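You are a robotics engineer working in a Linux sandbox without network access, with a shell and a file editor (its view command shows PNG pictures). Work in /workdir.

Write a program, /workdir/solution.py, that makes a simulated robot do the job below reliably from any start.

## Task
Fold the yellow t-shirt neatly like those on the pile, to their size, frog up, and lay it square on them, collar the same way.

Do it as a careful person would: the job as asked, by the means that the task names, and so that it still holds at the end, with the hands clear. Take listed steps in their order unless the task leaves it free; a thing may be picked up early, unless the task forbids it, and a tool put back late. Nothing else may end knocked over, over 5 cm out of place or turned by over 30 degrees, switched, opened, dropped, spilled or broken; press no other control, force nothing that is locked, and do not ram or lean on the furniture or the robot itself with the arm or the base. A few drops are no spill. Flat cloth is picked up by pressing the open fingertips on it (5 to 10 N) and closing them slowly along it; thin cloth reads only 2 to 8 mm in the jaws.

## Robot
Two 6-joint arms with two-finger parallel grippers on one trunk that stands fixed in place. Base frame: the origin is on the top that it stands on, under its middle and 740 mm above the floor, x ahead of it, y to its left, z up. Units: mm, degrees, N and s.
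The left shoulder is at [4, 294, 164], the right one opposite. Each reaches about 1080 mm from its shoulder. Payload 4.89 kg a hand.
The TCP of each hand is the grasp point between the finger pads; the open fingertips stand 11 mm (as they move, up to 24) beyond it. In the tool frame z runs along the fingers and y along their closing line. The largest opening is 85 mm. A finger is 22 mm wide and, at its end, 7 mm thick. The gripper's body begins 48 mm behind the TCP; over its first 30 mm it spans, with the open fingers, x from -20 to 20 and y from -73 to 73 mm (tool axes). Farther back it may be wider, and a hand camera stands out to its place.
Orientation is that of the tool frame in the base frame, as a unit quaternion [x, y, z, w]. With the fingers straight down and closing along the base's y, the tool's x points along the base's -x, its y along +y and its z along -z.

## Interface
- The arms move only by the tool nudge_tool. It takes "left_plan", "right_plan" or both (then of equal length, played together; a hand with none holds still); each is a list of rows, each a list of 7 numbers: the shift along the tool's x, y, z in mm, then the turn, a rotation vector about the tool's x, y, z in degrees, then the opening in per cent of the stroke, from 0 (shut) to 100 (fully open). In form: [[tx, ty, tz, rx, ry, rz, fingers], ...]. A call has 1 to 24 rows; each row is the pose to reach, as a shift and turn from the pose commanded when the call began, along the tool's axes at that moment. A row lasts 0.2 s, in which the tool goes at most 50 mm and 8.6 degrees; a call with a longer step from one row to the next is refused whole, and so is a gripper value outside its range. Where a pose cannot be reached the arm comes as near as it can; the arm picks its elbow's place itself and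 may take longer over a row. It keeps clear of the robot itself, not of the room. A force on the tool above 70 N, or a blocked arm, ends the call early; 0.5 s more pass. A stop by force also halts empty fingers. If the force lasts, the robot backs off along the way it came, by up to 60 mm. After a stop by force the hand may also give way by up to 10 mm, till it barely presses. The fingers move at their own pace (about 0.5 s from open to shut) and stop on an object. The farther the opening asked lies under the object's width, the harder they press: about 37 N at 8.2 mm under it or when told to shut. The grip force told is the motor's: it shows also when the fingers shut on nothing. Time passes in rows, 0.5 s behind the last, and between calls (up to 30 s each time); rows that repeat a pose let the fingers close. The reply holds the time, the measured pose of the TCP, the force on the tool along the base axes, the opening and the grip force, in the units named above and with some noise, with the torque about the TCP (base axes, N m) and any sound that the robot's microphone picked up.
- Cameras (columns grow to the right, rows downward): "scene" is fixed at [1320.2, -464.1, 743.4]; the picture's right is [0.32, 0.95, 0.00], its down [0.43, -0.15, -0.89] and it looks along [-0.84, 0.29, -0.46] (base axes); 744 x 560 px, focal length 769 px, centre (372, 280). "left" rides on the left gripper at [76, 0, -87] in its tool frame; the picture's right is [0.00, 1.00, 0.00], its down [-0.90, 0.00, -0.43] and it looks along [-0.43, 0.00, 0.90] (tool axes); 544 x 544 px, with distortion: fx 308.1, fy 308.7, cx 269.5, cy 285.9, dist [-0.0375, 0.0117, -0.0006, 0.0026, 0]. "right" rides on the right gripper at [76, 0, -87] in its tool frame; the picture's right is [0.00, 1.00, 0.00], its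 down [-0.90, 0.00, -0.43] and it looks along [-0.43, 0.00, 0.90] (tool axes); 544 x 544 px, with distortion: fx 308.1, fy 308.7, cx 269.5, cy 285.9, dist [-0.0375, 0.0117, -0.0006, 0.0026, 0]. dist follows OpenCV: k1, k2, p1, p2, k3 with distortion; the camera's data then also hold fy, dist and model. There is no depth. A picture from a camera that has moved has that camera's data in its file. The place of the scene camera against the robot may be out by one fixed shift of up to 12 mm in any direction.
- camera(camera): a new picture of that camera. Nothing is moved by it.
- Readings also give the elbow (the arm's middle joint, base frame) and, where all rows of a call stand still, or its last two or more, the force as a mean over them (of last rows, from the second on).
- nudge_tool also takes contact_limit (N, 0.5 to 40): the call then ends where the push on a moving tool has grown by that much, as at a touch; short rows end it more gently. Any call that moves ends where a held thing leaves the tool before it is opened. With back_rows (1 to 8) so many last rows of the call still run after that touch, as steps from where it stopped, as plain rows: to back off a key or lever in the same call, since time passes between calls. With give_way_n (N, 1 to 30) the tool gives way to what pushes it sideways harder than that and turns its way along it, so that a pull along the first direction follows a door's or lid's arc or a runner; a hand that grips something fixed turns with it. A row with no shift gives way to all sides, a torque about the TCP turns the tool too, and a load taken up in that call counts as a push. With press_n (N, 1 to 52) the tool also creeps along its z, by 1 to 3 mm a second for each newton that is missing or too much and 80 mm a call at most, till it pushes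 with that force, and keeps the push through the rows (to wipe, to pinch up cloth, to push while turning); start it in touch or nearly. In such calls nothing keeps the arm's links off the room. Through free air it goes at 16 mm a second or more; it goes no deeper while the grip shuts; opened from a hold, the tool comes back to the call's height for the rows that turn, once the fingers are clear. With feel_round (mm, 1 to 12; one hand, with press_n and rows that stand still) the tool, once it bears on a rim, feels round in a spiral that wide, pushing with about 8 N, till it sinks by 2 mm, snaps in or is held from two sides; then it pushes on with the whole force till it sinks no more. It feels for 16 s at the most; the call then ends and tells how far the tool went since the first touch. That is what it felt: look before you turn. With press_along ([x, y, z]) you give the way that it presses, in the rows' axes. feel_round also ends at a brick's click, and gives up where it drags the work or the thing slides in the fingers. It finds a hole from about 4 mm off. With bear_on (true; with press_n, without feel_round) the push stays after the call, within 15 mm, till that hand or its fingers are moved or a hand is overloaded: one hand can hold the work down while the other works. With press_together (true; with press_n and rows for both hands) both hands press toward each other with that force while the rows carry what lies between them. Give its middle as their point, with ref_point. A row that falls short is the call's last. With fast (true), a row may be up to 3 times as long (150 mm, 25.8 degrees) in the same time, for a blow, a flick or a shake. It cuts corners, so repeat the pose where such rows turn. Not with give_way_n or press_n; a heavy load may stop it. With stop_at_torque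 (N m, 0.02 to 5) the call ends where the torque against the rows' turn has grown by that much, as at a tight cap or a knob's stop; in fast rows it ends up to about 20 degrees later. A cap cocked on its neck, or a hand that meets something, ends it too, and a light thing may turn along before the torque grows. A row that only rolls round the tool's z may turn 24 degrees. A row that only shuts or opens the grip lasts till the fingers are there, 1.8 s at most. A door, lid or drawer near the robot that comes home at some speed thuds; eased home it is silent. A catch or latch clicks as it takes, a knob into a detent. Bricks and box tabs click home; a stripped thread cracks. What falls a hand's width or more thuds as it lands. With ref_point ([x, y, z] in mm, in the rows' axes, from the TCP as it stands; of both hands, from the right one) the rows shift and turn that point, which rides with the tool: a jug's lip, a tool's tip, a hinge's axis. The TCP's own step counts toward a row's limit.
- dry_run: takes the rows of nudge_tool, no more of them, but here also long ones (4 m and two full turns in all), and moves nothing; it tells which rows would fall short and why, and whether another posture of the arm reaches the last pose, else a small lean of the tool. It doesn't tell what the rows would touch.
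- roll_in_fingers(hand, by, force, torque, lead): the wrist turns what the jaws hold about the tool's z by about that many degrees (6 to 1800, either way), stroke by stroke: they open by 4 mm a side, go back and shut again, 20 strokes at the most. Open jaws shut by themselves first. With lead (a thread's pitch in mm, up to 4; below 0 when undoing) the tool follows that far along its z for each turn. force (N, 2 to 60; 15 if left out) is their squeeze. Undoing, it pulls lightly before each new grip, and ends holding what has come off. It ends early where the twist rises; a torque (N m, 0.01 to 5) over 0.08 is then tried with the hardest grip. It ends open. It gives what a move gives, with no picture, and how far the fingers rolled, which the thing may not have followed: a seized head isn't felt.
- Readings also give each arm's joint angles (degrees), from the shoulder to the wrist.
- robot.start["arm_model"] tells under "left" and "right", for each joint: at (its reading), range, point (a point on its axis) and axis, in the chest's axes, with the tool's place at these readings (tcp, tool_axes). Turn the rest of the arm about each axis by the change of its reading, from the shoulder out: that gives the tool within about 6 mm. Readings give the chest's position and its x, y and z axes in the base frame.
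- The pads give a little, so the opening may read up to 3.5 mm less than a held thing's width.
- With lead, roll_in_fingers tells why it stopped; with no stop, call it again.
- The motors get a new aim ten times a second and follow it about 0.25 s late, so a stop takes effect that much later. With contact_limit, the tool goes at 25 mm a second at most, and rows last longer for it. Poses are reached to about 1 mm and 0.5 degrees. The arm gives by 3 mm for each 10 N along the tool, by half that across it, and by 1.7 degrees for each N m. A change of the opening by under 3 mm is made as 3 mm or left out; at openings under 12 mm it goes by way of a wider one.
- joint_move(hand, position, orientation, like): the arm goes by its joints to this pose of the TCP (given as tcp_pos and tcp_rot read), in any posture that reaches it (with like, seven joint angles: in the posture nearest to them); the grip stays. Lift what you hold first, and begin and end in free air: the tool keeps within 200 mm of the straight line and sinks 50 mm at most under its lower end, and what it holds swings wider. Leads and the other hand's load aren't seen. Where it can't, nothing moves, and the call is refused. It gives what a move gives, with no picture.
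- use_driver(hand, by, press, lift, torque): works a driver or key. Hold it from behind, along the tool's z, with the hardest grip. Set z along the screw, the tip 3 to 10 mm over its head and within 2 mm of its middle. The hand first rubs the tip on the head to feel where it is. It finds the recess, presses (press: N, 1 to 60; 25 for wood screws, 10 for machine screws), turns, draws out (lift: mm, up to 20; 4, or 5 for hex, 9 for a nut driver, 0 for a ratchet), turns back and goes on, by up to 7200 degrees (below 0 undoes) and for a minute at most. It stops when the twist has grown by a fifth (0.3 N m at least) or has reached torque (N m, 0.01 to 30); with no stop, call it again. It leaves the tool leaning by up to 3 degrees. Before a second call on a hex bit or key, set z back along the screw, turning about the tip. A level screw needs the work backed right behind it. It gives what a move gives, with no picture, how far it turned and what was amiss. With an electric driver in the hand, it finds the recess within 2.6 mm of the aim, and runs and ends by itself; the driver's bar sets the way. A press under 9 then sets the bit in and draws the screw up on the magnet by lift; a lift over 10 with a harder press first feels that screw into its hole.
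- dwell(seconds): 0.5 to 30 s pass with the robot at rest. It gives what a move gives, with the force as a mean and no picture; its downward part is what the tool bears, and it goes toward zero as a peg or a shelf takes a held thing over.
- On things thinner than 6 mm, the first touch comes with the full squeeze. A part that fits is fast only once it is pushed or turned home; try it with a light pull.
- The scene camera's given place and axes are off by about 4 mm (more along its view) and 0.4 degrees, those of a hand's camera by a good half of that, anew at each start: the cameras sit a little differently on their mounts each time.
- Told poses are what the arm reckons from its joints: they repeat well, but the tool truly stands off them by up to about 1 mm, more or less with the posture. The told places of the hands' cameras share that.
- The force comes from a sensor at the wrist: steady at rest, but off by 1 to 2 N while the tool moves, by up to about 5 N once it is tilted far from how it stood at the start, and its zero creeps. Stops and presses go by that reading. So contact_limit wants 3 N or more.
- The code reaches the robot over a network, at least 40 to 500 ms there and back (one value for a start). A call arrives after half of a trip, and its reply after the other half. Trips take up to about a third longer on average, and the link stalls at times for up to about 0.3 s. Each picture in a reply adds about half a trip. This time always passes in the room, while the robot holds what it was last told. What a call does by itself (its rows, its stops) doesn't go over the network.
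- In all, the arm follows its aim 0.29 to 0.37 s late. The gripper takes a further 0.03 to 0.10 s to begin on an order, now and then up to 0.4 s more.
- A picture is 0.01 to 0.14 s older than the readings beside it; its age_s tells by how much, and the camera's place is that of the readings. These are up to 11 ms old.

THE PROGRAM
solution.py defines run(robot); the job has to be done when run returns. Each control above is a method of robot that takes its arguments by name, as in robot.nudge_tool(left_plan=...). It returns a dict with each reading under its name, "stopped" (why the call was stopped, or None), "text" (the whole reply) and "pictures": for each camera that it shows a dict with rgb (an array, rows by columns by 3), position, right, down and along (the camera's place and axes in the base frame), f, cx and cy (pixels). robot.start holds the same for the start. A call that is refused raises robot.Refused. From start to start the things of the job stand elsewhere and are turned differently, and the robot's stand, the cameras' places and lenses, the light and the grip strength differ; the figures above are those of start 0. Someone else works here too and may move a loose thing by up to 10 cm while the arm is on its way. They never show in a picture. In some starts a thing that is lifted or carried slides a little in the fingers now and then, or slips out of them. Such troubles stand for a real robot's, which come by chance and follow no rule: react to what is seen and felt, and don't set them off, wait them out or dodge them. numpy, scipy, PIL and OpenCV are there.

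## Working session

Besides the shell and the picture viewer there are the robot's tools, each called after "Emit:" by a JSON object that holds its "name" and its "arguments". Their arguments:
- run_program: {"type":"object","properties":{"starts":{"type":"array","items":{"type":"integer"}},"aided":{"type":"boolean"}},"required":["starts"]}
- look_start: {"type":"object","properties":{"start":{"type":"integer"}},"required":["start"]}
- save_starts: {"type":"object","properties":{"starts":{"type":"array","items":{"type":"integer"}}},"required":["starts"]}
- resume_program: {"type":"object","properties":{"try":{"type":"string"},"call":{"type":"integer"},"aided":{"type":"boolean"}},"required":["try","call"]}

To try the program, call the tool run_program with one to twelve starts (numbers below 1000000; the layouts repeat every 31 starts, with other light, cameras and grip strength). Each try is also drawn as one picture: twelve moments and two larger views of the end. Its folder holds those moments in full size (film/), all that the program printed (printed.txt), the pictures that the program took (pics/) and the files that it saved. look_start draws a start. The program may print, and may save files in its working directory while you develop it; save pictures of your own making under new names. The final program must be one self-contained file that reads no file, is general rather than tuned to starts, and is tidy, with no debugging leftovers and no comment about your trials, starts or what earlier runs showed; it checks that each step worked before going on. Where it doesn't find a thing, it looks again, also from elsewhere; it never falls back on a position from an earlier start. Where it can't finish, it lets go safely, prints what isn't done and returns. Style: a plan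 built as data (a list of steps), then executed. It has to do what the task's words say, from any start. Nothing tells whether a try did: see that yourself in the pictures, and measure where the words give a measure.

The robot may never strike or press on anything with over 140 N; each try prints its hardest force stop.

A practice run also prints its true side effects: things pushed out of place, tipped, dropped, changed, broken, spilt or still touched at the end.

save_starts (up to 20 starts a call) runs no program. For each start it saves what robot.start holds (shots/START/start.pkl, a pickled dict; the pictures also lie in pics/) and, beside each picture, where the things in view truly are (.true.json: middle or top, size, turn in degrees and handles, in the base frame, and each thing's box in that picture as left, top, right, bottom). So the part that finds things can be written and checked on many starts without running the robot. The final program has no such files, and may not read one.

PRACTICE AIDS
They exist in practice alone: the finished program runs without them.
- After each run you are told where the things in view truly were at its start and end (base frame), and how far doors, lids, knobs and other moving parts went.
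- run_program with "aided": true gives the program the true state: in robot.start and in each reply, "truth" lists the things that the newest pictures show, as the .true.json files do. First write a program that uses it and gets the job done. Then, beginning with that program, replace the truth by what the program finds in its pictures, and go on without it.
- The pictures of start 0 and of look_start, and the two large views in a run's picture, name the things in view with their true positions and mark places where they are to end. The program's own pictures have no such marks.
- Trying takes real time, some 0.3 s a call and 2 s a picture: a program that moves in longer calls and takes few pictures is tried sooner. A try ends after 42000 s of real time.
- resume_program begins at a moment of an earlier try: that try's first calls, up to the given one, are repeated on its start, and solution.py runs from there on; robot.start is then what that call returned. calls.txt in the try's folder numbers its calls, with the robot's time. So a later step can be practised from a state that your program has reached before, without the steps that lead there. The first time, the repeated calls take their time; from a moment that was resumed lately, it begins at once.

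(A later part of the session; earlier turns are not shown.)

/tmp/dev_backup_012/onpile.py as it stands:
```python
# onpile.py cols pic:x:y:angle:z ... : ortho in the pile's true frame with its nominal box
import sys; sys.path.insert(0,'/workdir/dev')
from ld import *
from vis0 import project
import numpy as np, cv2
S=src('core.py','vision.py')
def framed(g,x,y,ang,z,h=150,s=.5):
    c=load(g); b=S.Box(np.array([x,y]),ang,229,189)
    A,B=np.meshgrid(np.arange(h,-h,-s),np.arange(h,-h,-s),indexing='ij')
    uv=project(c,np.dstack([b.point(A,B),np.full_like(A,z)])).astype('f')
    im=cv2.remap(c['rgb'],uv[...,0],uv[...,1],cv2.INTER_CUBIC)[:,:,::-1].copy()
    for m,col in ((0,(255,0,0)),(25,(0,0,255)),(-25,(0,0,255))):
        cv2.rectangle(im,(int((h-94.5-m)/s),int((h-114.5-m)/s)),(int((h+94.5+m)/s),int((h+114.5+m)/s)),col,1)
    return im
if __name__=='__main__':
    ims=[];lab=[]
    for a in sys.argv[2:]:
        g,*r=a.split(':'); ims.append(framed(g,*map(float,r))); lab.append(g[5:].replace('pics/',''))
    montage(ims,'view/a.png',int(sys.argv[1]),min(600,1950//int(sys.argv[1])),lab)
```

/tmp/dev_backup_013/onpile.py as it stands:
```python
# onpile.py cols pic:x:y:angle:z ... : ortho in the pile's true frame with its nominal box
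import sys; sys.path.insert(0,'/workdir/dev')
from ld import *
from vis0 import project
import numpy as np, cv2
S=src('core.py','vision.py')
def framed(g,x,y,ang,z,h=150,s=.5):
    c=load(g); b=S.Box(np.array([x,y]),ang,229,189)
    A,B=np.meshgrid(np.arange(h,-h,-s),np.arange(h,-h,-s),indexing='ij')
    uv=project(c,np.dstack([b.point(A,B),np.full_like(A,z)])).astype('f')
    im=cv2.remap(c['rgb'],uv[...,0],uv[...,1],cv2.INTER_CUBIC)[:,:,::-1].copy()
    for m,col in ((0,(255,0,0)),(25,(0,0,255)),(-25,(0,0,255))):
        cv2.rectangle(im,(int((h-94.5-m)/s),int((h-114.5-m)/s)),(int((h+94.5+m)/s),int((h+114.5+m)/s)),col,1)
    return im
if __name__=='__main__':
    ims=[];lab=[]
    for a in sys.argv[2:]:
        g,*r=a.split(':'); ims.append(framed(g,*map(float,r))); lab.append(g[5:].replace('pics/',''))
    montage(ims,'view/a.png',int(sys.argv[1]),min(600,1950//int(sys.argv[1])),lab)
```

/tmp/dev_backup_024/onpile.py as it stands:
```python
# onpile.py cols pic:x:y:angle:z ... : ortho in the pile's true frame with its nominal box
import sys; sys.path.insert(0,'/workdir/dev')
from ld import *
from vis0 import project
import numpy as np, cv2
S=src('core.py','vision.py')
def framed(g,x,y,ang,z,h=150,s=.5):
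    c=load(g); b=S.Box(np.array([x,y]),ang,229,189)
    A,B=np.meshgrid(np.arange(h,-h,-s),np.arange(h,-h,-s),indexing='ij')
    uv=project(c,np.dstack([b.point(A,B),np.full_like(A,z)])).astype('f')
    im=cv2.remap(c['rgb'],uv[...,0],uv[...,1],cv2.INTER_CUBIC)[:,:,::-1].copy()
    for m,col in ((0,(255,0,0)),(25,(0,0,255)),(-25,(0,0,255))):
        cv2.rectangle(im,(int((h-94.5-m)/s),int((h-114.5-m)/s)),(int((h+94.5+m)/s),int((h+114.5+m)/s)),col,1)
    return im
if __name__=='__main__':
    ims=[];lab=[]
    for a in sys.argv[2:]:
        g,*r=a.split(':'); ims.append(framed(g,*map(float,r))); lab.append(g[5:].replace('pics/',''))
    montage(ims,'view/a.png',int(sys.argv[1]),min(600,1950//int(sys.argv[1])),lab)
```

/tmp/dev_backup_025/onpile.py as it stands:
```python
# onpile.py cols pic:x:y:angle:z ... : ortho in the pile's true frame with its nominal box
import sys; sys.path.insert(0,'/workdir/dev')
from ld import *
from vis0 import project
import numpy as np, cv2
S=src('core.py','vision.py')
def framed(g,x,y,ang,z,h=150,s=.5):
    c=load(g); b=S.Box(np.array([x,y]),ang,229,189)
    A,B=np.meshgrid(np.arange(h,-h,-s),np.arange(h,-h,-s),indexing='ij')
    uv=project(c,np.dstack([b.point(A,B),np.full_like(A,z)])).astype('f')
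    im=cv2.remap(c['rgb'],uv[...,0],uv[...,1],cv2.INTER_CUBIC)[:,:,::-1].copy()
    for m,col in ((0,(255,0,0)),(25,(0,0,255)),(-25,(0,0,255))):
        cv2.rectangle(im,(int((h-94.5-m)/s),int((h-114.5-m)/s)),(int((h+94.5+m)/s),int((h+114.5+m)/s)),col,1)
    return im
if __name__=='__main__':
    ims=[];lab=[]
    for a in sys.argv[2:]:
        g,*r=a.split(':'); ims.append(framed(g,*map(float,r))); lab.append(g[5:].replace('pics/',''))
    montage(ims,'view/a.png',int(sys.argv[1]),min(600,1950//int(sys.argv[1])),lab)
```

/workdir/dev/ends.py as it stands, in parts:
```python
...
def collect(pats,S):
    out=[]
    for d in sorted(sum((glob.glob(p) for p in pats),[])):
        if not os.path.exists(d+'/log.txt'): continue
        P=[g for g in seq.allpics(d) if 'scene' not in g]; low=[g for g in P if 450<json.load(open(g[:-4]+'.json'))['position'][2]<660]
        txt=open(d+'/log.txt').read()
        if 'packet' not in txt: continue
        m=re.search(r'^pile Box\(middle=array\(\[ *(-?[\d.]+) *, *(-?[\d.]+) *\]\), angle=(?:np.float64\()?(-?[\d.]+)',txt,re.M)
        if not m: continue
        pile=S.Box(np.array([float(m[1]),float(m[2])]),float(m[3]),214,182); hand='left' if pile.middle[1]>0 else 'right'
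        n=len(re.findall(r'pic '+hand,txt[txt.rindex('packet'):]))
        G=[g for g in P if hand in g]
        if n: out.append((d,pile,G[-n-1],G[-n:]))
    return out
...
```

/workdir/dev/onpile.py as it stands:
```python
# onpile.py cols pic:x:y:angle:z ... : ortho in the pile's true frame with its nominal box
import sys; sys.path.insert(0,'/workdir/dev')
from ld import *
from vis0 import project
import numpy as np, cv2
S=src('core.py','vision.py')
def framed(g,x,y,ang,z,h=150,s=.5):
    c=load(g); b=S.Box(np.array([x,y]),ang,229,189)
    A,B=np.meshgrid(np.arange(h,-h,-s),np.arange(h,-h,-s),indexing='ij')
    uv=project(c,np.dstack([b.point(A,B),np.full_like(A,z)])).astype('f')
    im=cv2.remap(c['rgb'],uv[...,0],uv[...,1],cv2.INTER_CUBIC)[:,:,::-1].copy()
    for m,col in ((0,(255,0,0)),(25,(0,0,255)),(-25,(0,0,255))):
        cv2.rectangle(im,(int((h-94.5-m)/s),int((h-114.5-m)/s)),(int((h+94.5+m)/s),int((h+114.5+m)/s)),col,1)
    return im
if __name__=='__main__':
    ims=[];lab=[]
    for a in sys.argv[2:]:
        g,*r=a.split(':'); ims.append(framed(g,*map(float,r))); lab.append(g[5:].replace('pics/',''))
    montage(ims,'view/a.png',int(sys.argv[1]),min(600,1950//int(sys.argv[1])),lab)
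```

View /workdir/view/a.png

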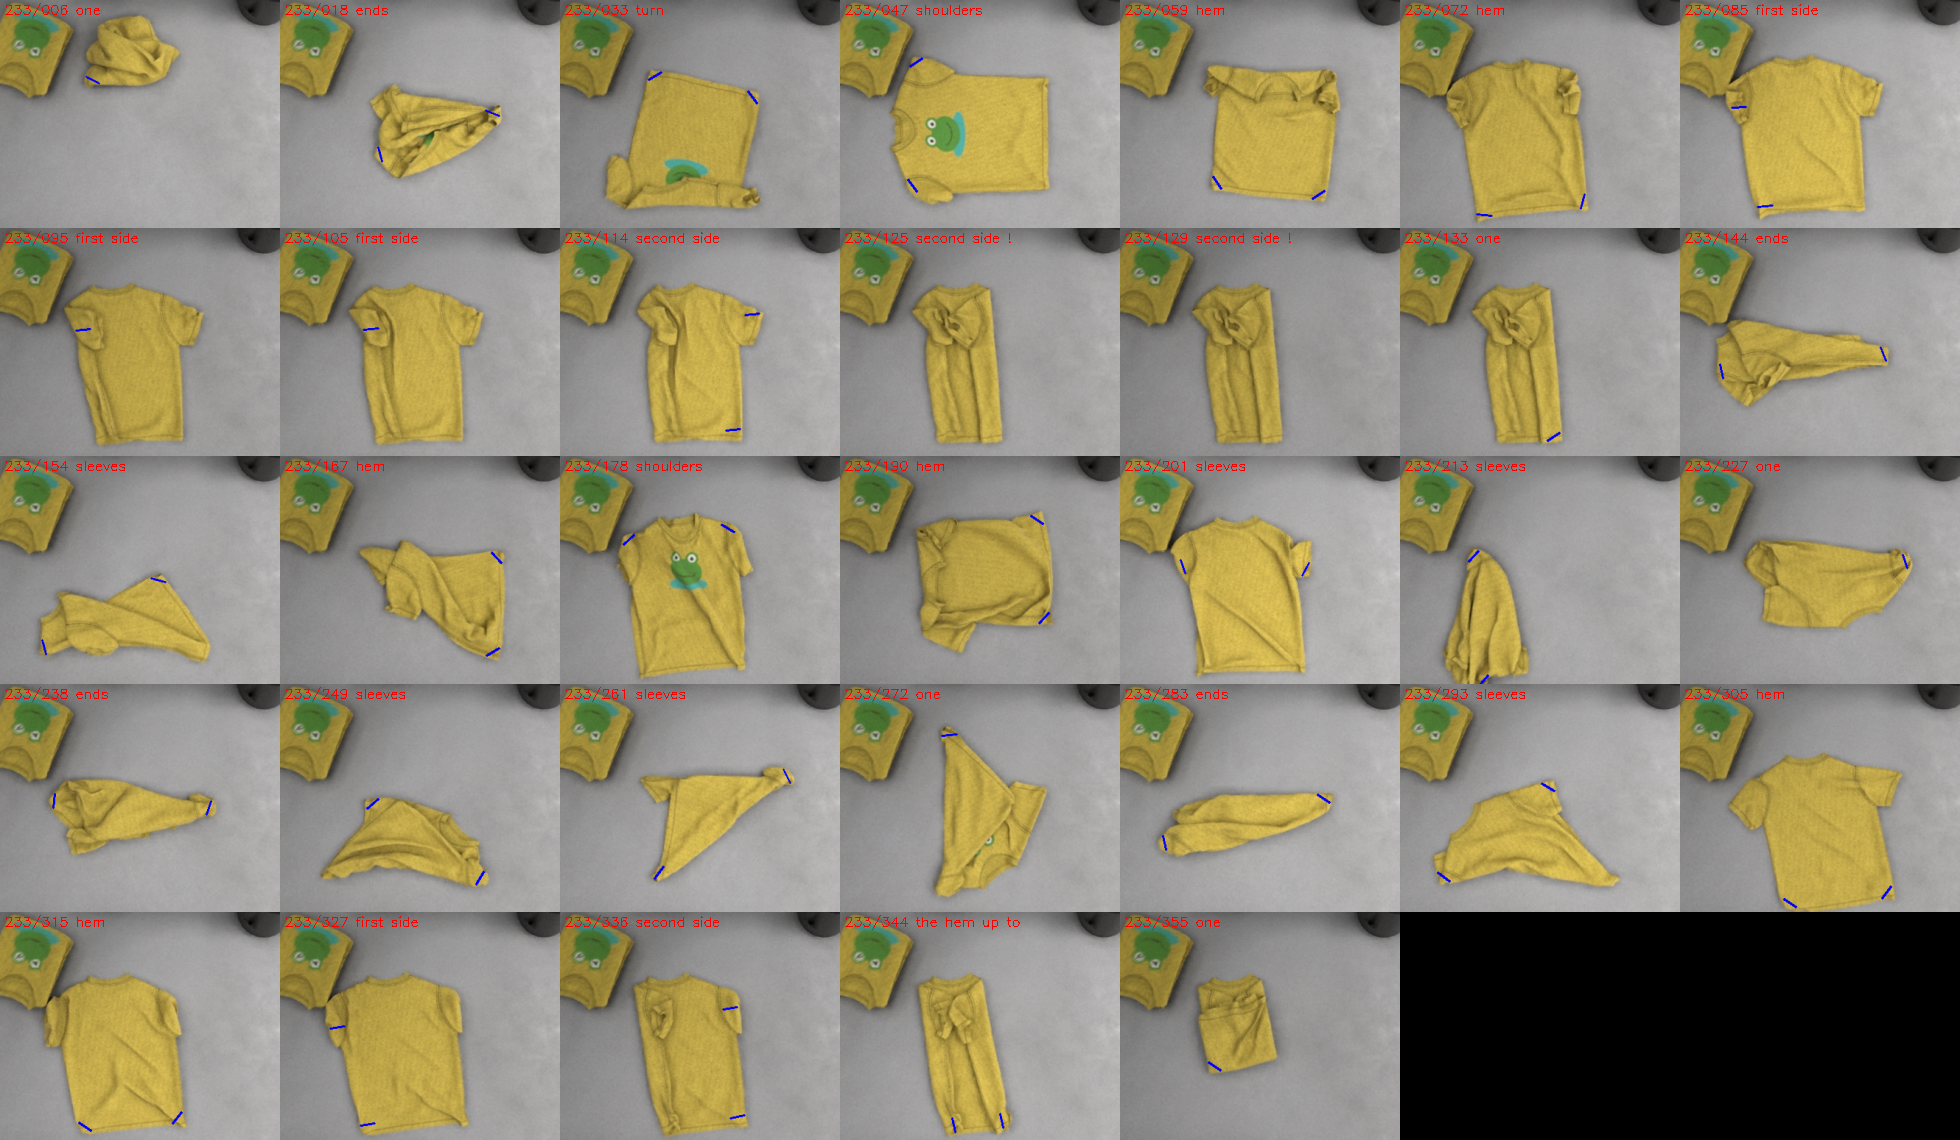

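```bash
cd /workdir; cat dev/vision.py; ls runs/025_start239/pics | grep right | tr '\n' ' '; echo; ls runs/025_start232/pics | grep right | tr '\n' ' '; grep -v '^ \|^#.* t=\|choice\|^place\|dwell\|^take\|^span' runs/025_start232/log.txt | sed 's/np.float64//g; s/\(\.[0-9][0-9][0-9]\)[0-9]*/\1/g' | cut -c1-200 | tail -50
```

```text
# ---------------------------------------------------------------- vision

SHIRT_LENGTH, SHIRT_WIDTH = 428.0, 302.0
FOLDED_LENGTH, FOLDED_WIDTH = 214.0, 182.0
FROG_TO_MIDDLE, FROG_SLANT, FROG_AREA = (46.0, -3.0), 1.5, 5900.0
PILE_HEIGHT = 42.0
# half the outline of the spread shirt, up from the hem and out from the middle
SHIRT = np.array([[0, 151], [110, 151], [232, 152], [225, 180], [303, 243], [380, 132], [428, 52]], float)
PX = 2.0
ORIGIN = np.array([-20.0, -540.0])
GRID = ORIGIN + PX * np.stack(np.meshgrid(np.arange(410), np.arange(540), indexing="ij"), -1)


def sample(image, points, outside=0.0):
    return ndimage.map_coordinates(image.astype(float), np.moveaxis((points - ORIGIN) / PX, -1, 0),
                                   order=1, cval=outside)


def paint(polygon):
    mask = np.zeros(GRID.shape[:2], np.uint8)
    cv2.fillPoly(mask, [np.round((polygon - ORIGIN) / PX)[:, ::-1].astype(np.int32)], 1)
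    return mask > 0


def area(mask):
    return mask.sum() * PX ** 2


def grow(mask, mm):
    return cv2.distanceTransform((~mask).astype(np.uint8), cv2.DIST_L2, 5) <= mm / PX


def pieces(mask, least):
    """The connected parts of a mask that cover at least so many square millimetres, largest first."""
    labels, _ = ndimage.label(mask)
    areas = np.bincount(labels.ravel())[1:] * PX ** 2
    return [labels == i + 1 for i in np.argsort(-areas) if areas[i] >= least]


class TopView:
    """A hand camera's picture laid out on a level plane, with the colours taken relative to the table's."""

    def __init__(self, picture, height):
        self.picture, self.eye, self.height = picture, np.array(picture["position"], float), height
        rgb, self.seen = self.pixels(GRID)
        middle = rgb[self.seen & (np.abs(GRID[..., 0] - 330) < 200) & (np.abs(GRID[..., 1]) < 480)]
        blueness = middle[:, 2] / middle.sum(1)
        self.colour = rgb / np.median(middle[blueness > np.percentile(blueness, 85) - 0.04], axis=0)
        red, green, blue = cv2.GaussianBlur(self.colour, (0, 0), 0.7).transpose(2, 0, 1)
        yellow = (blue < 0.7 * green) & (green > 0.76 * red) & (green - blue > 0.14)
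        self.frog = self.seen & (green > 1.2 * red) & (green > 1.25 * blue) & (green > 0.3)
        self.water = self.seen & (green > 1.25 * red) & (blue > 1.2 * red) & (green > 0.4) & grow(yellow, 25)
        printed = self.frog | self.water | grow(self.frog, 30) & (green > 1.2 * red)
        cloth = self.seen & (yellow | printed) & (GRID[..., 0] > 10) & (np.abs(GRID[..., 1]) < 530)
        self.cloth = ndimage.binary_fill_holes(ndimage.binary_closing(ndimage.binary_opening(cloth), iterations=2))

    def pixels(self, points):
        """The colours at a grid of places on the plane, and which of them the picture shows."""
        camera = self.picture
        rays = np.dstack([points, np.full(points.shape[:2], self.height)]) - self.eye
        depth = np.maximum(rays @ camera["along"], 1.0)
        u, v = rays @ camera["right"] / depth, rays @ camera["down"] / depth
        k1, k2, p1, p2, k3 = camera.get("dist", np.zeros(5))
        r = np.minimum(u * u + v * v, 2)
        gain = 1 + r * (k1 + r * (k2 + r * k3))
        column = camera["f"] * (u * gain + 2 * p1 * u * v + p2 * (r + 2 * u * u)) + camera["cx"]
        row = camera.get("fy", camera["f"]) * (v * gain + p1 * (r + 2 * v * v) + 2 * p2 * u * v) + camera["cy"]
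        image = np.asarray(camera["rgb"], np.float32)
        fingers = (v > 0.55) | (v > 0.125) & (np.abs(u) > 0.3) & (np.abs(u) < 0.3 + 1.6 * v)
        seen = (r < 2) & (row > 1) & (column > 1) & (column < image.shape[1] - 2) & ~fingers
        return cv2.remap(image, column.astype(np.float32), row.astype(np.float32), cv2.INTER_LINEAR) + 1, seen

    def shifted(self, points, height):
        """Where points that stand at another height show in this view."""
        return self.eye[:2] + (points - self.eye[:2]) * (self.eye[2] - self.height) / (self.eye[2] - height)

    def shows_all_of(self, mask):
        return bool(self.seen[grow(mask, 5)].all())

    def add(self, other):
        """Fills in from another view what this one does not show."""
        for name in ("cloth", "frog", "water", "seen"):
            setattr(self, name, getattr(self, name) | getattr(other, name) & ~ndimage.binary_erosion(self.seen, iterations=3))

    def far_edge(self):
        """How far ahead the bare table reaches."""
        bare = self.seen & ~grow(self.cloth, 25) & (np.abs(GRID[..., 1]) < 440)
        shade = np.log(cv2.GaussianBlur(self.colour, (0, 0), 1.0) + 0.02)
        step = np.abs(shade[6:] - shade[:-6]).max(-1) > 0.13
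        both = bare[6:] & bare[:-6]
        edge = ((step & both).sum(1) > 0.65 * both.sum(1)) & (both.sum(1) > 25) & (GRID[3:-3, 0, 0] > 420)
        return float(GRID[3:-3, 0, 0][edge][0]) + 5 if edge.any() else float(GRID[bare][:, 0].max())

    def shows_floor_beyond(self, edge):
        beyond = self.seen & (GRID[..., 0] > edge + 20) & (np.abs(GRID[..., 1]) < 300)
        return beyond.any() and np.median(self.colour[beyond]) < 0.8


@dataclass
class Box:
    """A rectangle: its middle, the heading of its collar end, and its size along and across that."""
    middle: np.ndarray
    angle: float
    length: float
    width: float

    def point(self, along, aside=0.0):
        axis = direction(self.angle)
        return self.middle + np.multiply.outer(along, axis) + np.multiply.outer(aside, across(axis))

    def local(self, points):
        axis = direction(self.angle)
        return (points - self.middle) @ np.stack([axis, across(axis)], 1)

    def corners(self, margin=0.0):
        return self.point(np.array([1, 1, -1, -1]) * (self.length / 2 + margin),
                          np.array([1, -1, -1, 1]) * (self.width / 2 + margin))

    def distance(self, points):
        over = np.abs(self.local(points)) - [self.length / 2, self.width / 2]
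        return np.linalg.norm(np.maximum(over, 0), axis=-1) + np.minimum(over.max(-1), 0)


def outline(mask):
    contours, _ = cv2.findContours(mask.astype(np.uint8), cv2.RETR_EXTERNAL, cv2.CHAIN_APPROX_NONE)
    return ORIGIN + PX * max(contours, key=len)[:, 0, ::-1]


def depth_map(mask):
    """How far each place lies inside a mask (mm; below zero outside)."""
    return PX * (ndimage.distance_transform_edt(mask) - ndimage.distance_transform_edt(~mask))


def least_box(mask, angle):
    """The least rectangle round a mask, with its collar end near this heading."""
    rim = outline(mask)
    middle, _, turn = cv2.minAreaRect(rim.astype(np.float32))
    box = Box(np.array(middle), angle + wrap(turn - angle, 90), 0.0, 0.0)
    return Box(box.middle, box.angle, *np.ptp(box.local(rim), axis=0))


def box_around(frog, angle):
    """The folded shirt with this heading whose frog lies at this place."""
    return Box(Box(frog, angle, 0.0, 0.0).point(*FROG_TO_MIDDLE), angle, FOLDED_LENGTH, FOLDED_WIDTH)


def find_prints(view):
    """For each whole frog on its water, the folded shirt that it would belong to, and how much of its rim shows there."""
    found = []
    for frog in pieces(ndimage.binary_opening(view.frog, iterations=2), 3500):
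        waters = [water for water in pieces(view.water & grow(frog, 26), 1100) if (water & grow(frog, 6)).any()]
        if waters and view.shows_all_of(frog | waters[0]):
            middle = GRID[frog].mean(0)
            box = box_around(middle, heading(middle - GRID[waters[0]].mean(0)) - FROG_SLANT)
            corners = box.corners()
            rim = corners + np.linspace(0, 1, 12)[:, None, None] * (np.roll(corners, 1, 0) - corners)
            found.append((box, (np.abs(sample(depth_map(view.cloth), rim)) < 12).mean()))
    return found


def find_pile(picture):
    prints = [entry for entry in find_prints(TopView(picture, PILE_HEIGHT)) if entry[1] > 0.5]
    return max(prints, key=lambda entry: entry[1])[0] if prints else None


def frogs_on(view, pile):
    return [frog for frog in pieces(ndimage.binary_opening(view.frog, iterations=2), 3500) if pile.distance(GRID[frog].mean(0)) < 0]


def find_laid(view, pile):
    """The folded shirt that the one whole frog on the pile belongs to; its water may be hidden."""
    frogs = frogs_on(view, pile)
    if len(frogs) != 1 or area(frogs[0]) > 1.35 * FROG_AREA:
        return None
    prints = [box for box, _ in find_prints(view) if pile.distance(box.middle) < 0]
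    return box_around(GRID[frogs[0]].mean(0), prints[0].angle if len(prints) == 1 else pile.angle)


def footing(inside, spots, closing):
    """How far inside the cloth both open fingers stand."""
    half = (OPENING + FINGER) / 2 * direction(closing).T
    return np.minimum(sample(inside, spots + half), sample(inside, spots - half))


def tip_grip(mask, tip):
    """The spot nearest to a tip of the cloth where both fingers find cloth, and the heading of their closing line."""
    points = GRID[mask]
    pointing = heading(tip - points[np.linalg.norm(points - tip, axis=1) < 60].mean(0))
    depth, shift, turn = (part.ravel() for part in np.meshgrid(np.arange(16, 60, 2), np.arange(-12, 13, 2), [90, 65, 115, 0]))
    spots = tip - np.outer(depth, direction(pointing)) + np.outer(shift, direction(pointing + 90))
    lacking = np.maximum(4.5 - footing(depth_map(mask), spots, pointing + turn), 0)
    best = (np.hypot(depth, shift) + np.abs(turn - 90) / 8 + 10 * lacking).argmin()
    return spots[best], pointing + turn[best]


def spaced(points, gap, count):
    """The first few of these points that keep a gap between them."""
    kept = []
    while len(points) and len(kept) < count:
        kept.append(points[0])
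        points = points[np.linalg.norm(points - points[0], axis=1) > gap]
    return kept


def first_footing(mask, outside, inward, least):
    """The first place on the way in from outside that lies at least so far inside the cloth."""
    places = outside + np.outer(np.arange(0, 200), inward)
    return places[np.minimum(sample(depth_map(mask), places), least).argmax()]


def stitching(view, edge):
    """How clearly a dark line runs along a piece of the outline, a hem's width inside it."""
    dips = []
    for part in np.array_split(edge[8:-8], 7):
        along = np.linalg.svd(part - part.mean(0))[2][0]
        along *= np.sign(along @ (part[-1] - part[0]))
        strip = part.mean(0) + np.arange(-18, 19)[:, None, None] * along + np.arange(0, 24)[:, None] * across(along)
        shade = np.log(view.pixels(strip)[0][..., :2].mean(axis=(0, 2)))
        dips.append((np.minimum(shade[:-8], shade[8:]) - shade[4:-4])[4:].max())
    return float(np.median(dips))


def find_hem(view, mask):
    """The two ends of a straight, stitched edge of a hem's length; the cloth lies to the left of their line."""
    rim = outline(mask)
    count = len(rim)
    back, ahead = (np.roll(rim, k, 0) - rim for k in (10, -10))
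    bend = wrap(np.degrees(np.arctan2(ahead[:, 1], ahead[:, 0]) - np.arctan2(-back[:, 1], -back[:, 0])))
    corners = np.flatnonzero((bend > 40) & (bend + np.arange(count) * 1e-6 == ndimage.maximum_filter1d(
        bend + np.arange(count) * 1e-6, 21, mode="wrap")))
    found = []
    for i, j in itertools.permutations(corners, 2):
        edge, chord = np.roll(rim, -i, 0)[:(j - i) % count + 1], rim[j] - rim[i]
        if 248 < np.linalg.norm(chord) < 330 and np.abs((edge - rim[i]) @ across(unit(chord))).max() < 22:
            found.append((stitching(view, edge), rim[i], rim[j]))
    found = sorted((entry for entry in found if entry[0] > 0.04), key=lambda entry: -entry[0])
    return found[0][1:] if found else None


def farthest_pair(mask):
    rim = outline(mask)
    i, j = np.unravel_index(np.linalg.norm(rim[:, None] - rim, axis=-1).argmax(), (len(rim), len(rim)))
    return rim[i], rim[j]


def sleeve_tips(mask, travel):
    """For a shirt that was laid down by a sleeve and a hem corner: the free sleeve, the held one, and that corner."""
    rim = outline(mask)
    held = [rim[(rim @ (0.6 * travel + sign * across(travel))).argmax()] for sign in (1, -1)]
    scores = np.linalg.norm(rim - np.array(held)[:, None], axis=-1) - 1.5 * rim @ travel
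    which, free = np.unravel_index(scores.argmax(), scores.shape)
    return rim[free], held[which], held[1 - which]


def roughness(view, box, along, aside):
    """How sharp the edges of light and shade are in a part of a box."""
    places = box.point(*np.meshgrid(np.arange(*along), np.arange(*aside)))
    shade = cv2.GaussianBlur(np.log(view.pixels(places)[0][..., :2].mean(-1)), (0, 0), 1.5)
    return float(np.percentile(np.hypot(*np.gradient(shade)), 96))


def shirt_points(body, points):
    """Places on a shirt's body, given as in SHIRT."""
    return body.point(*((points / [SHIRT_LENGTH, SHIRT_WIDTH] - [0.5, 0]) * [body.length, body.width]).T)


def find_body(mask):
    """The shirt's body where its hem and both sides show, and how far its shoulders are off their places."""
    rim, inside = outline(mask), depth_map(mask)
    steps = np.linspace(0, 1, 12)[:, None]
    lines = [a + steps * np.subtract(b, a) for a, b in (((0, 10), (0, 120)), ((30, 151), (190, 151)), ((385, 124), (422, 62)))]
    hem, sides, shoulders = (np.r_[line, line * [1, -1]] for line in lines)

    def misfit(numbers, points):
        return sample(inside, shirt_points(Box(numbers[:2], *numbers[2:]), points), -30)

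    guesses = []
    for angle in range(0, 360, 4):
        a, b = (rim[(rim @ direction(angle + turn)).argmax()] for turn in (135, -135))
        width, axis = np.linalg.norm(a - b), across(unit(b - a))
        if 230 < width < 330:
            guesses.append(np.r_[(a + b + axis * SHIRT_LENGTH) / 2, heading(axis), SHIRT_LENGTH, max(width, 280)])
    if not guesses:
        return None, np.inf
    probes = np.r_[hem, sides, shoulders]
    guess = min(guesses, key=lambda numbers: np.minimum(np.abs(misfit(numbers, probes)), 25).mean())
    fit = optimize.least_squares(lambda numbers: np.r_[misfit(numbers, probes), (numbers[3] - SHIRT_LENGTH) / 4],
                                 guess, loss="soft_l1", f_scale=3.0, max_nfev=40).x
    if np.abs(misfit(fit, np.r_[hem, sides])).mean() > 7 or fit[3] < 270 or not 265 < fit[4] < 335:
        return None, np.inf
    return Box(fit[:2], *fit[2:]), np.abs(misfit(fit, shoulders)).reshape(2, -1).mean(1).max()


def aimed_at_collar(body, mask):
    """A body turned about its hem so that its middle line runs between the two tips of the collar; None unless both show."""
    rim = outline(mask)
    along, aside = body.local(rim).T
    left, right = (rim[np.where((sign * aside > 15) & (sign * aside < 90), along + 0.1 * sign * aside, 0).argmax()] for sign in (1, -1))
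    if not 88 < np.linalg.norm(left - right) < 120:
        return None
    hem = body.point(-body.length / 2)
    axis = unit((left + right) / 2 - hem)
    return replace(body, middle=hem + axis * body.length / 2, angle=heading(axis))
000_right.json 000_right.png 003_right.json 003_right.png 005_right.json 005_right.png 020_right.json 020_right.png 035_right.json 035_right.png 049_right.json 049_right.png 061_right.json 061_right.png 074_right.json 074_right.png 087_right.json 087_right.png 101_right.json 101_right.png 113_right.json 113_right.png 124_right.json 124_right.png 134_right.json 134_right.png 146_right.json 146_right.png 159_right.json 159_right.png 166_right.json 166_right.png 172_right.json 172_right.png 182_right.json 182_right.png 192_right.json 192_right.png 203_right.json 203_right.png 216_right.json 216_right.png 227_right.json 227_right.png 236_right.json 236_right.png 245_right.json 245_right.png 256_right.json 256_right.png 264_right.json 264_right.png 276_right.json 276_right.png 284_right.json 284_right.png 291_right.json 291_right.png 299_right.json 299_right.png 305_right.json 305_right.png 313_right.json 313_right.png 
000_right.json 000_right.png 003_right.json 003_right.png 005_right.json 005_right.png 017_right.json 017_right.png 032_right.json 032_right.png 046_right.json 046_right.png 059_right.json 059_right.png 071_right.json 071_right.png 081_right.json 081_right.png 092_right.json 092_right.png 104_right.json 104_right.png 117_right.json 117_right.png 123_right.json 123_right.png 131_right.json 131_right.png 141_right.json 141_right.png 152_right.json 152_right.png 163_right.json 163_right.png 176_right.json 176_right.png 186_right.json 186_right.png 195_right.json 195_right.png 203_right.json 203_right.png 214_right.json 214_right.png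 226_right.json 226_right.png #39 pic left 
STEP spread the shirt face down
body Box(middle=array([434.9, 114.5]), angle=(-91.417), length=(427.375), width=(305.809)) off 6 hem (array([594., 322.]), array([292., 334.])) ends (array([230., -22.]), array([594., 322.])) face up 
MOVE shoulders
#49 pic right 
#50 pic left 
STEP spread the shirt face down
body Box(middle=array([430.7, 141.2]), angle=(-171.459), length=(366.183), width=(308.965)) off 11 hem (array([628.,  16.]), array([576., 320.])) ends (array([308., -60.]), array([576., 320.])) face u
MOVE hem
#59 pic right 
#60 pic left 
flat? Box(middle=array([447. , 121.6]), angle=(-170.102), length=(425.640), width=(307.365)) off 3.6 sleeves -225.219 176.245
STEP fold in the first side
#68 pic right 
#69 pic left 
moved 7.391
profile 1 [16. 16. 14. 14. 14. 12. 11. 10. 10. 10.  7.  5.  4.  3.  4.  3.  4.  5.  5.]
STEP fold in the second side
#78 pic right 
#79 pic left 
profile 1 [ 7.  9.  9.  9. 10. 10.  8.  7.  7.  6.  4.  4.  2. 10. 11.  6.  7.  8.  9.]
profile -1 [-12.  -4.  -7.  -8.  -7.  -6.  -3.  -1.  -0.  -1.  -1.  -2.  -4.  -4.  -4.  -3.  -3.  -3.  -4.]
STEP fold the hem up to the shoulders
hem sides ((98.336), (-82.831)) -2.323
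#89 pic right 
#90 pic left 
halved -33.346 212.820 [194. 194. 193. 190. 194. 196. 196. 192. 190. 187.] 0.029 Box(middle=array([366.6, 101.8]), angle=-174.805, length=(250.240), width=(197.548)) Box(middle=array([453.9, 109.7]), 
STEP turn the shirt over onto the pile
packet -33.346 212.820 -1.539 155.166 74.0
#101 pic right 
bare -4.473
#102 pic left 
on pile [ 18.  -10.5] -6.765 33.958 4808.0
on pile [ 18.  -10.5] -6.765 33.958 4808.0
STEP smooth and square it on the pile
offsets [10.  8.  0.]
rough 0.050 0.040
stroke [[[-58.0, 55.0], [-71.0, 55.0]], [[-51.0, -55.0], [-71.0, -55.0]]] 14
#106 pic right 
bare -6.241
#107 pic left 
on pile [  7.7 -15.3] -9.439 32.163 5060.0
on pile [  7.7 -15.3] -9.439 32.163 5060.0
rough 0.054 0.038
offsets [ 0.  3. -2.]
FAILED smooth and square it on the pile 193.800
STEP spread the shirt face down
MOVE off
#117 pic right 
#118 pic left 
```

```bash
cd /workdir; python3 dev/seq.py 8 runs/025_start239 runs/025_start232
```

```text
(no output)
```

View /workdir/view/a.png

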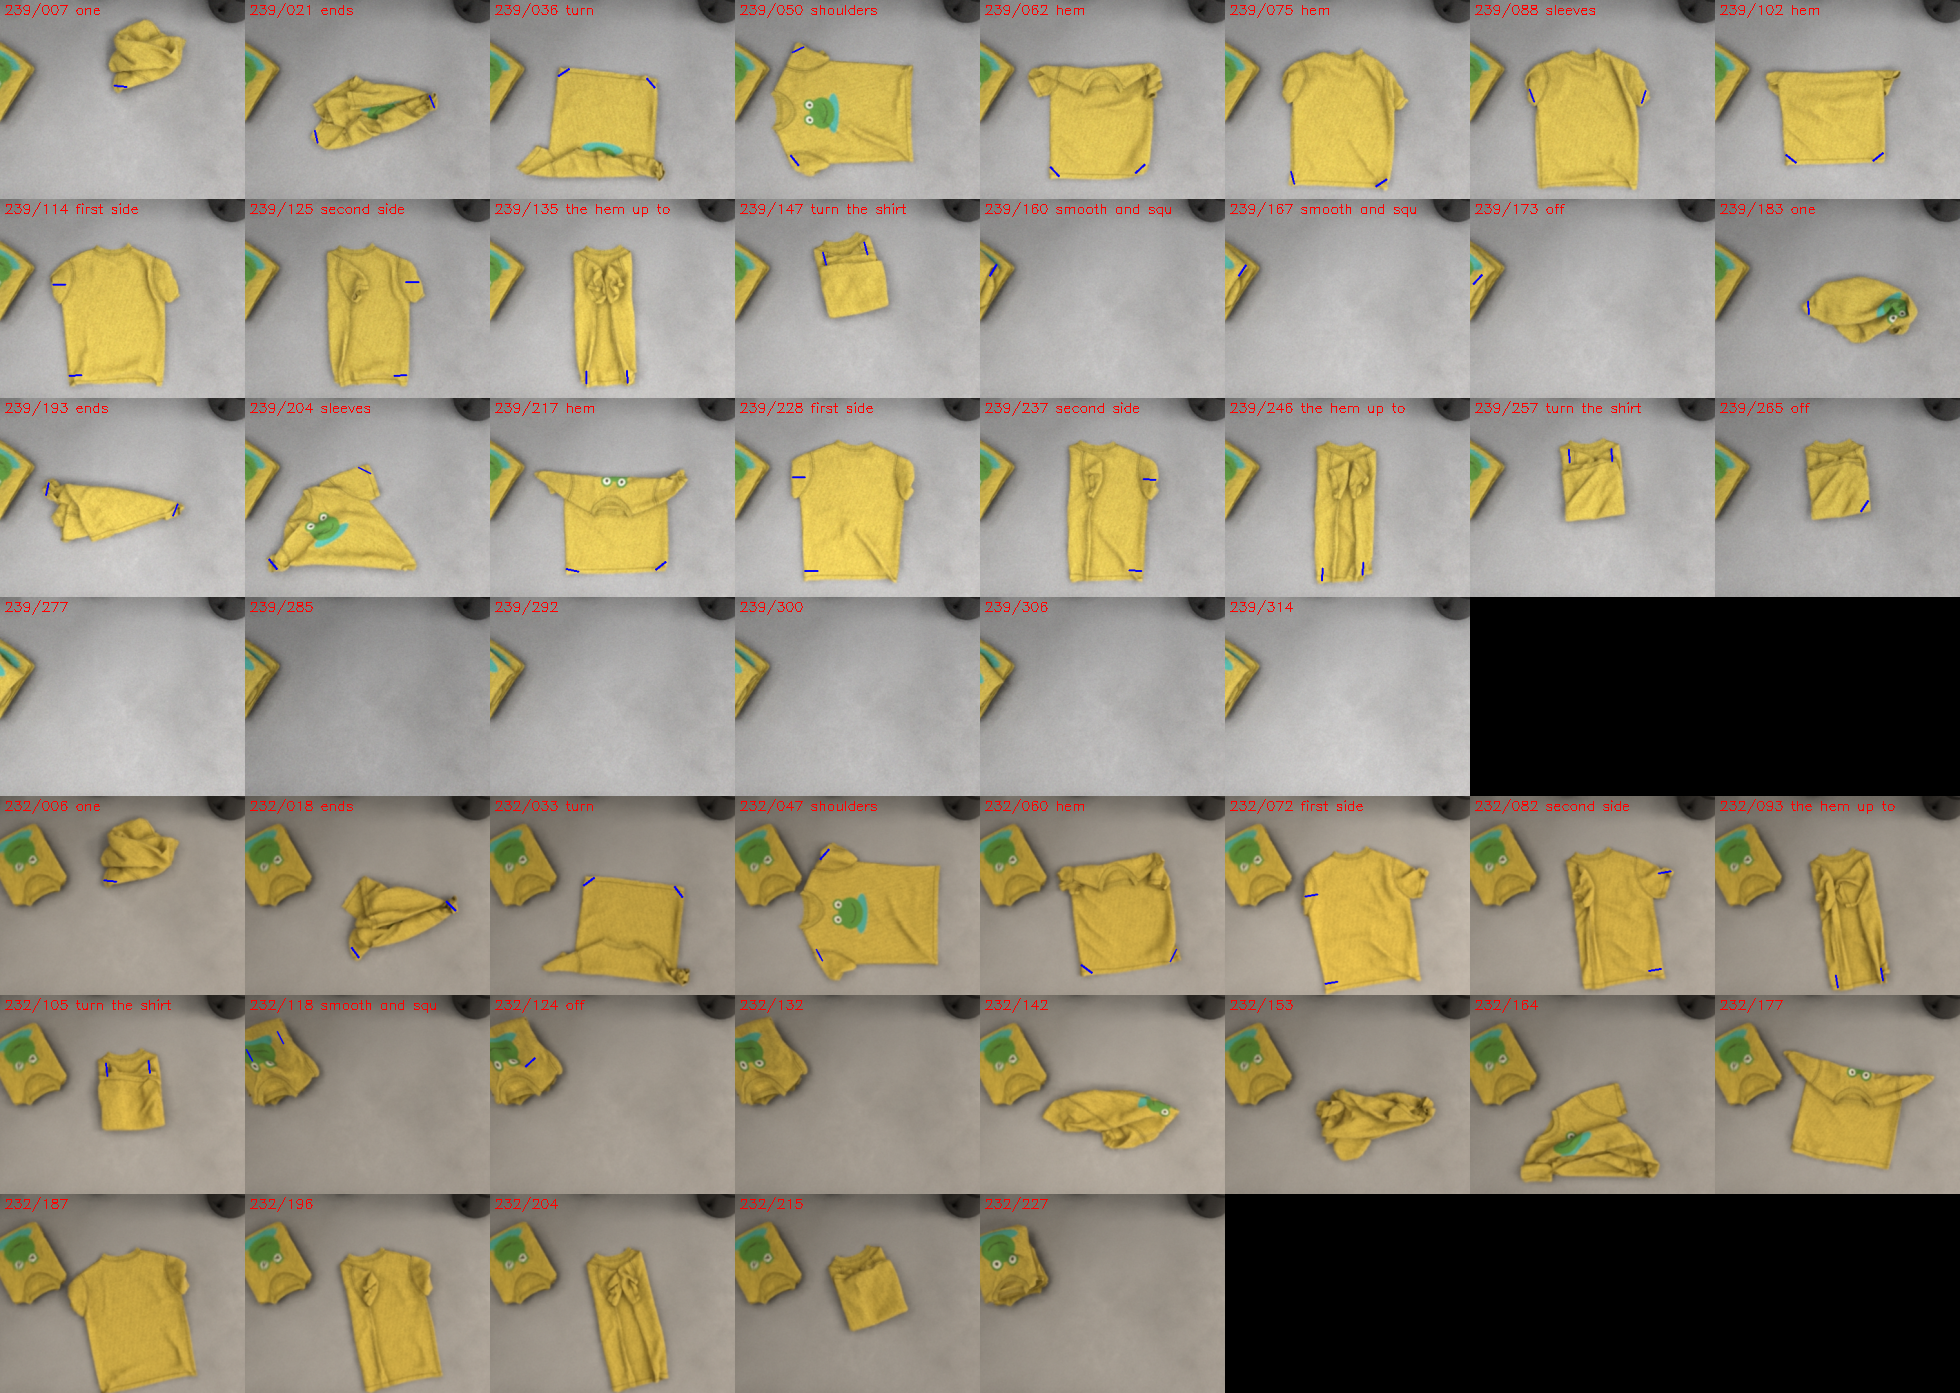

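```bash
cd /workdir; cat /tmp/gates.py | head -50; A=""; for k in 146 159 166 172 276 284 291 299 305 313; do A="$A runs/025_start239/pics/${k}_right.png:325:-313:-32:52"; done; for k in 117 123; do A="$A runs/025_start232/pics/${k}_right.png:290:-200:24:52"; done; python3 dev/onpile.py 4 $A
```

```text
import sys; sys.path[:0]=['/tmp','/workdir/dev']
from states24 import *
S=src('core.py','vision.py','handle.py','job.py')
for d in sorted(glob.glob('runs/024_*')):
    r=[]
    for g,j,name in states(S,d):
        if name=='fold' and j.moves:
            f=j.lies_flat(); r.append((os.path.basename(g)[:3],bool(f),round(np.ptp(j.sides(-195,-150))),None if f else j.next_move()[0]))
    g=sorted(glob.glob(d+'/pics/*_%s.png'%j.far))[-1]; j.top_view=S.TopView(load(g),58)
    print(d[14:],r,'sticks',j.sticks_out())
```

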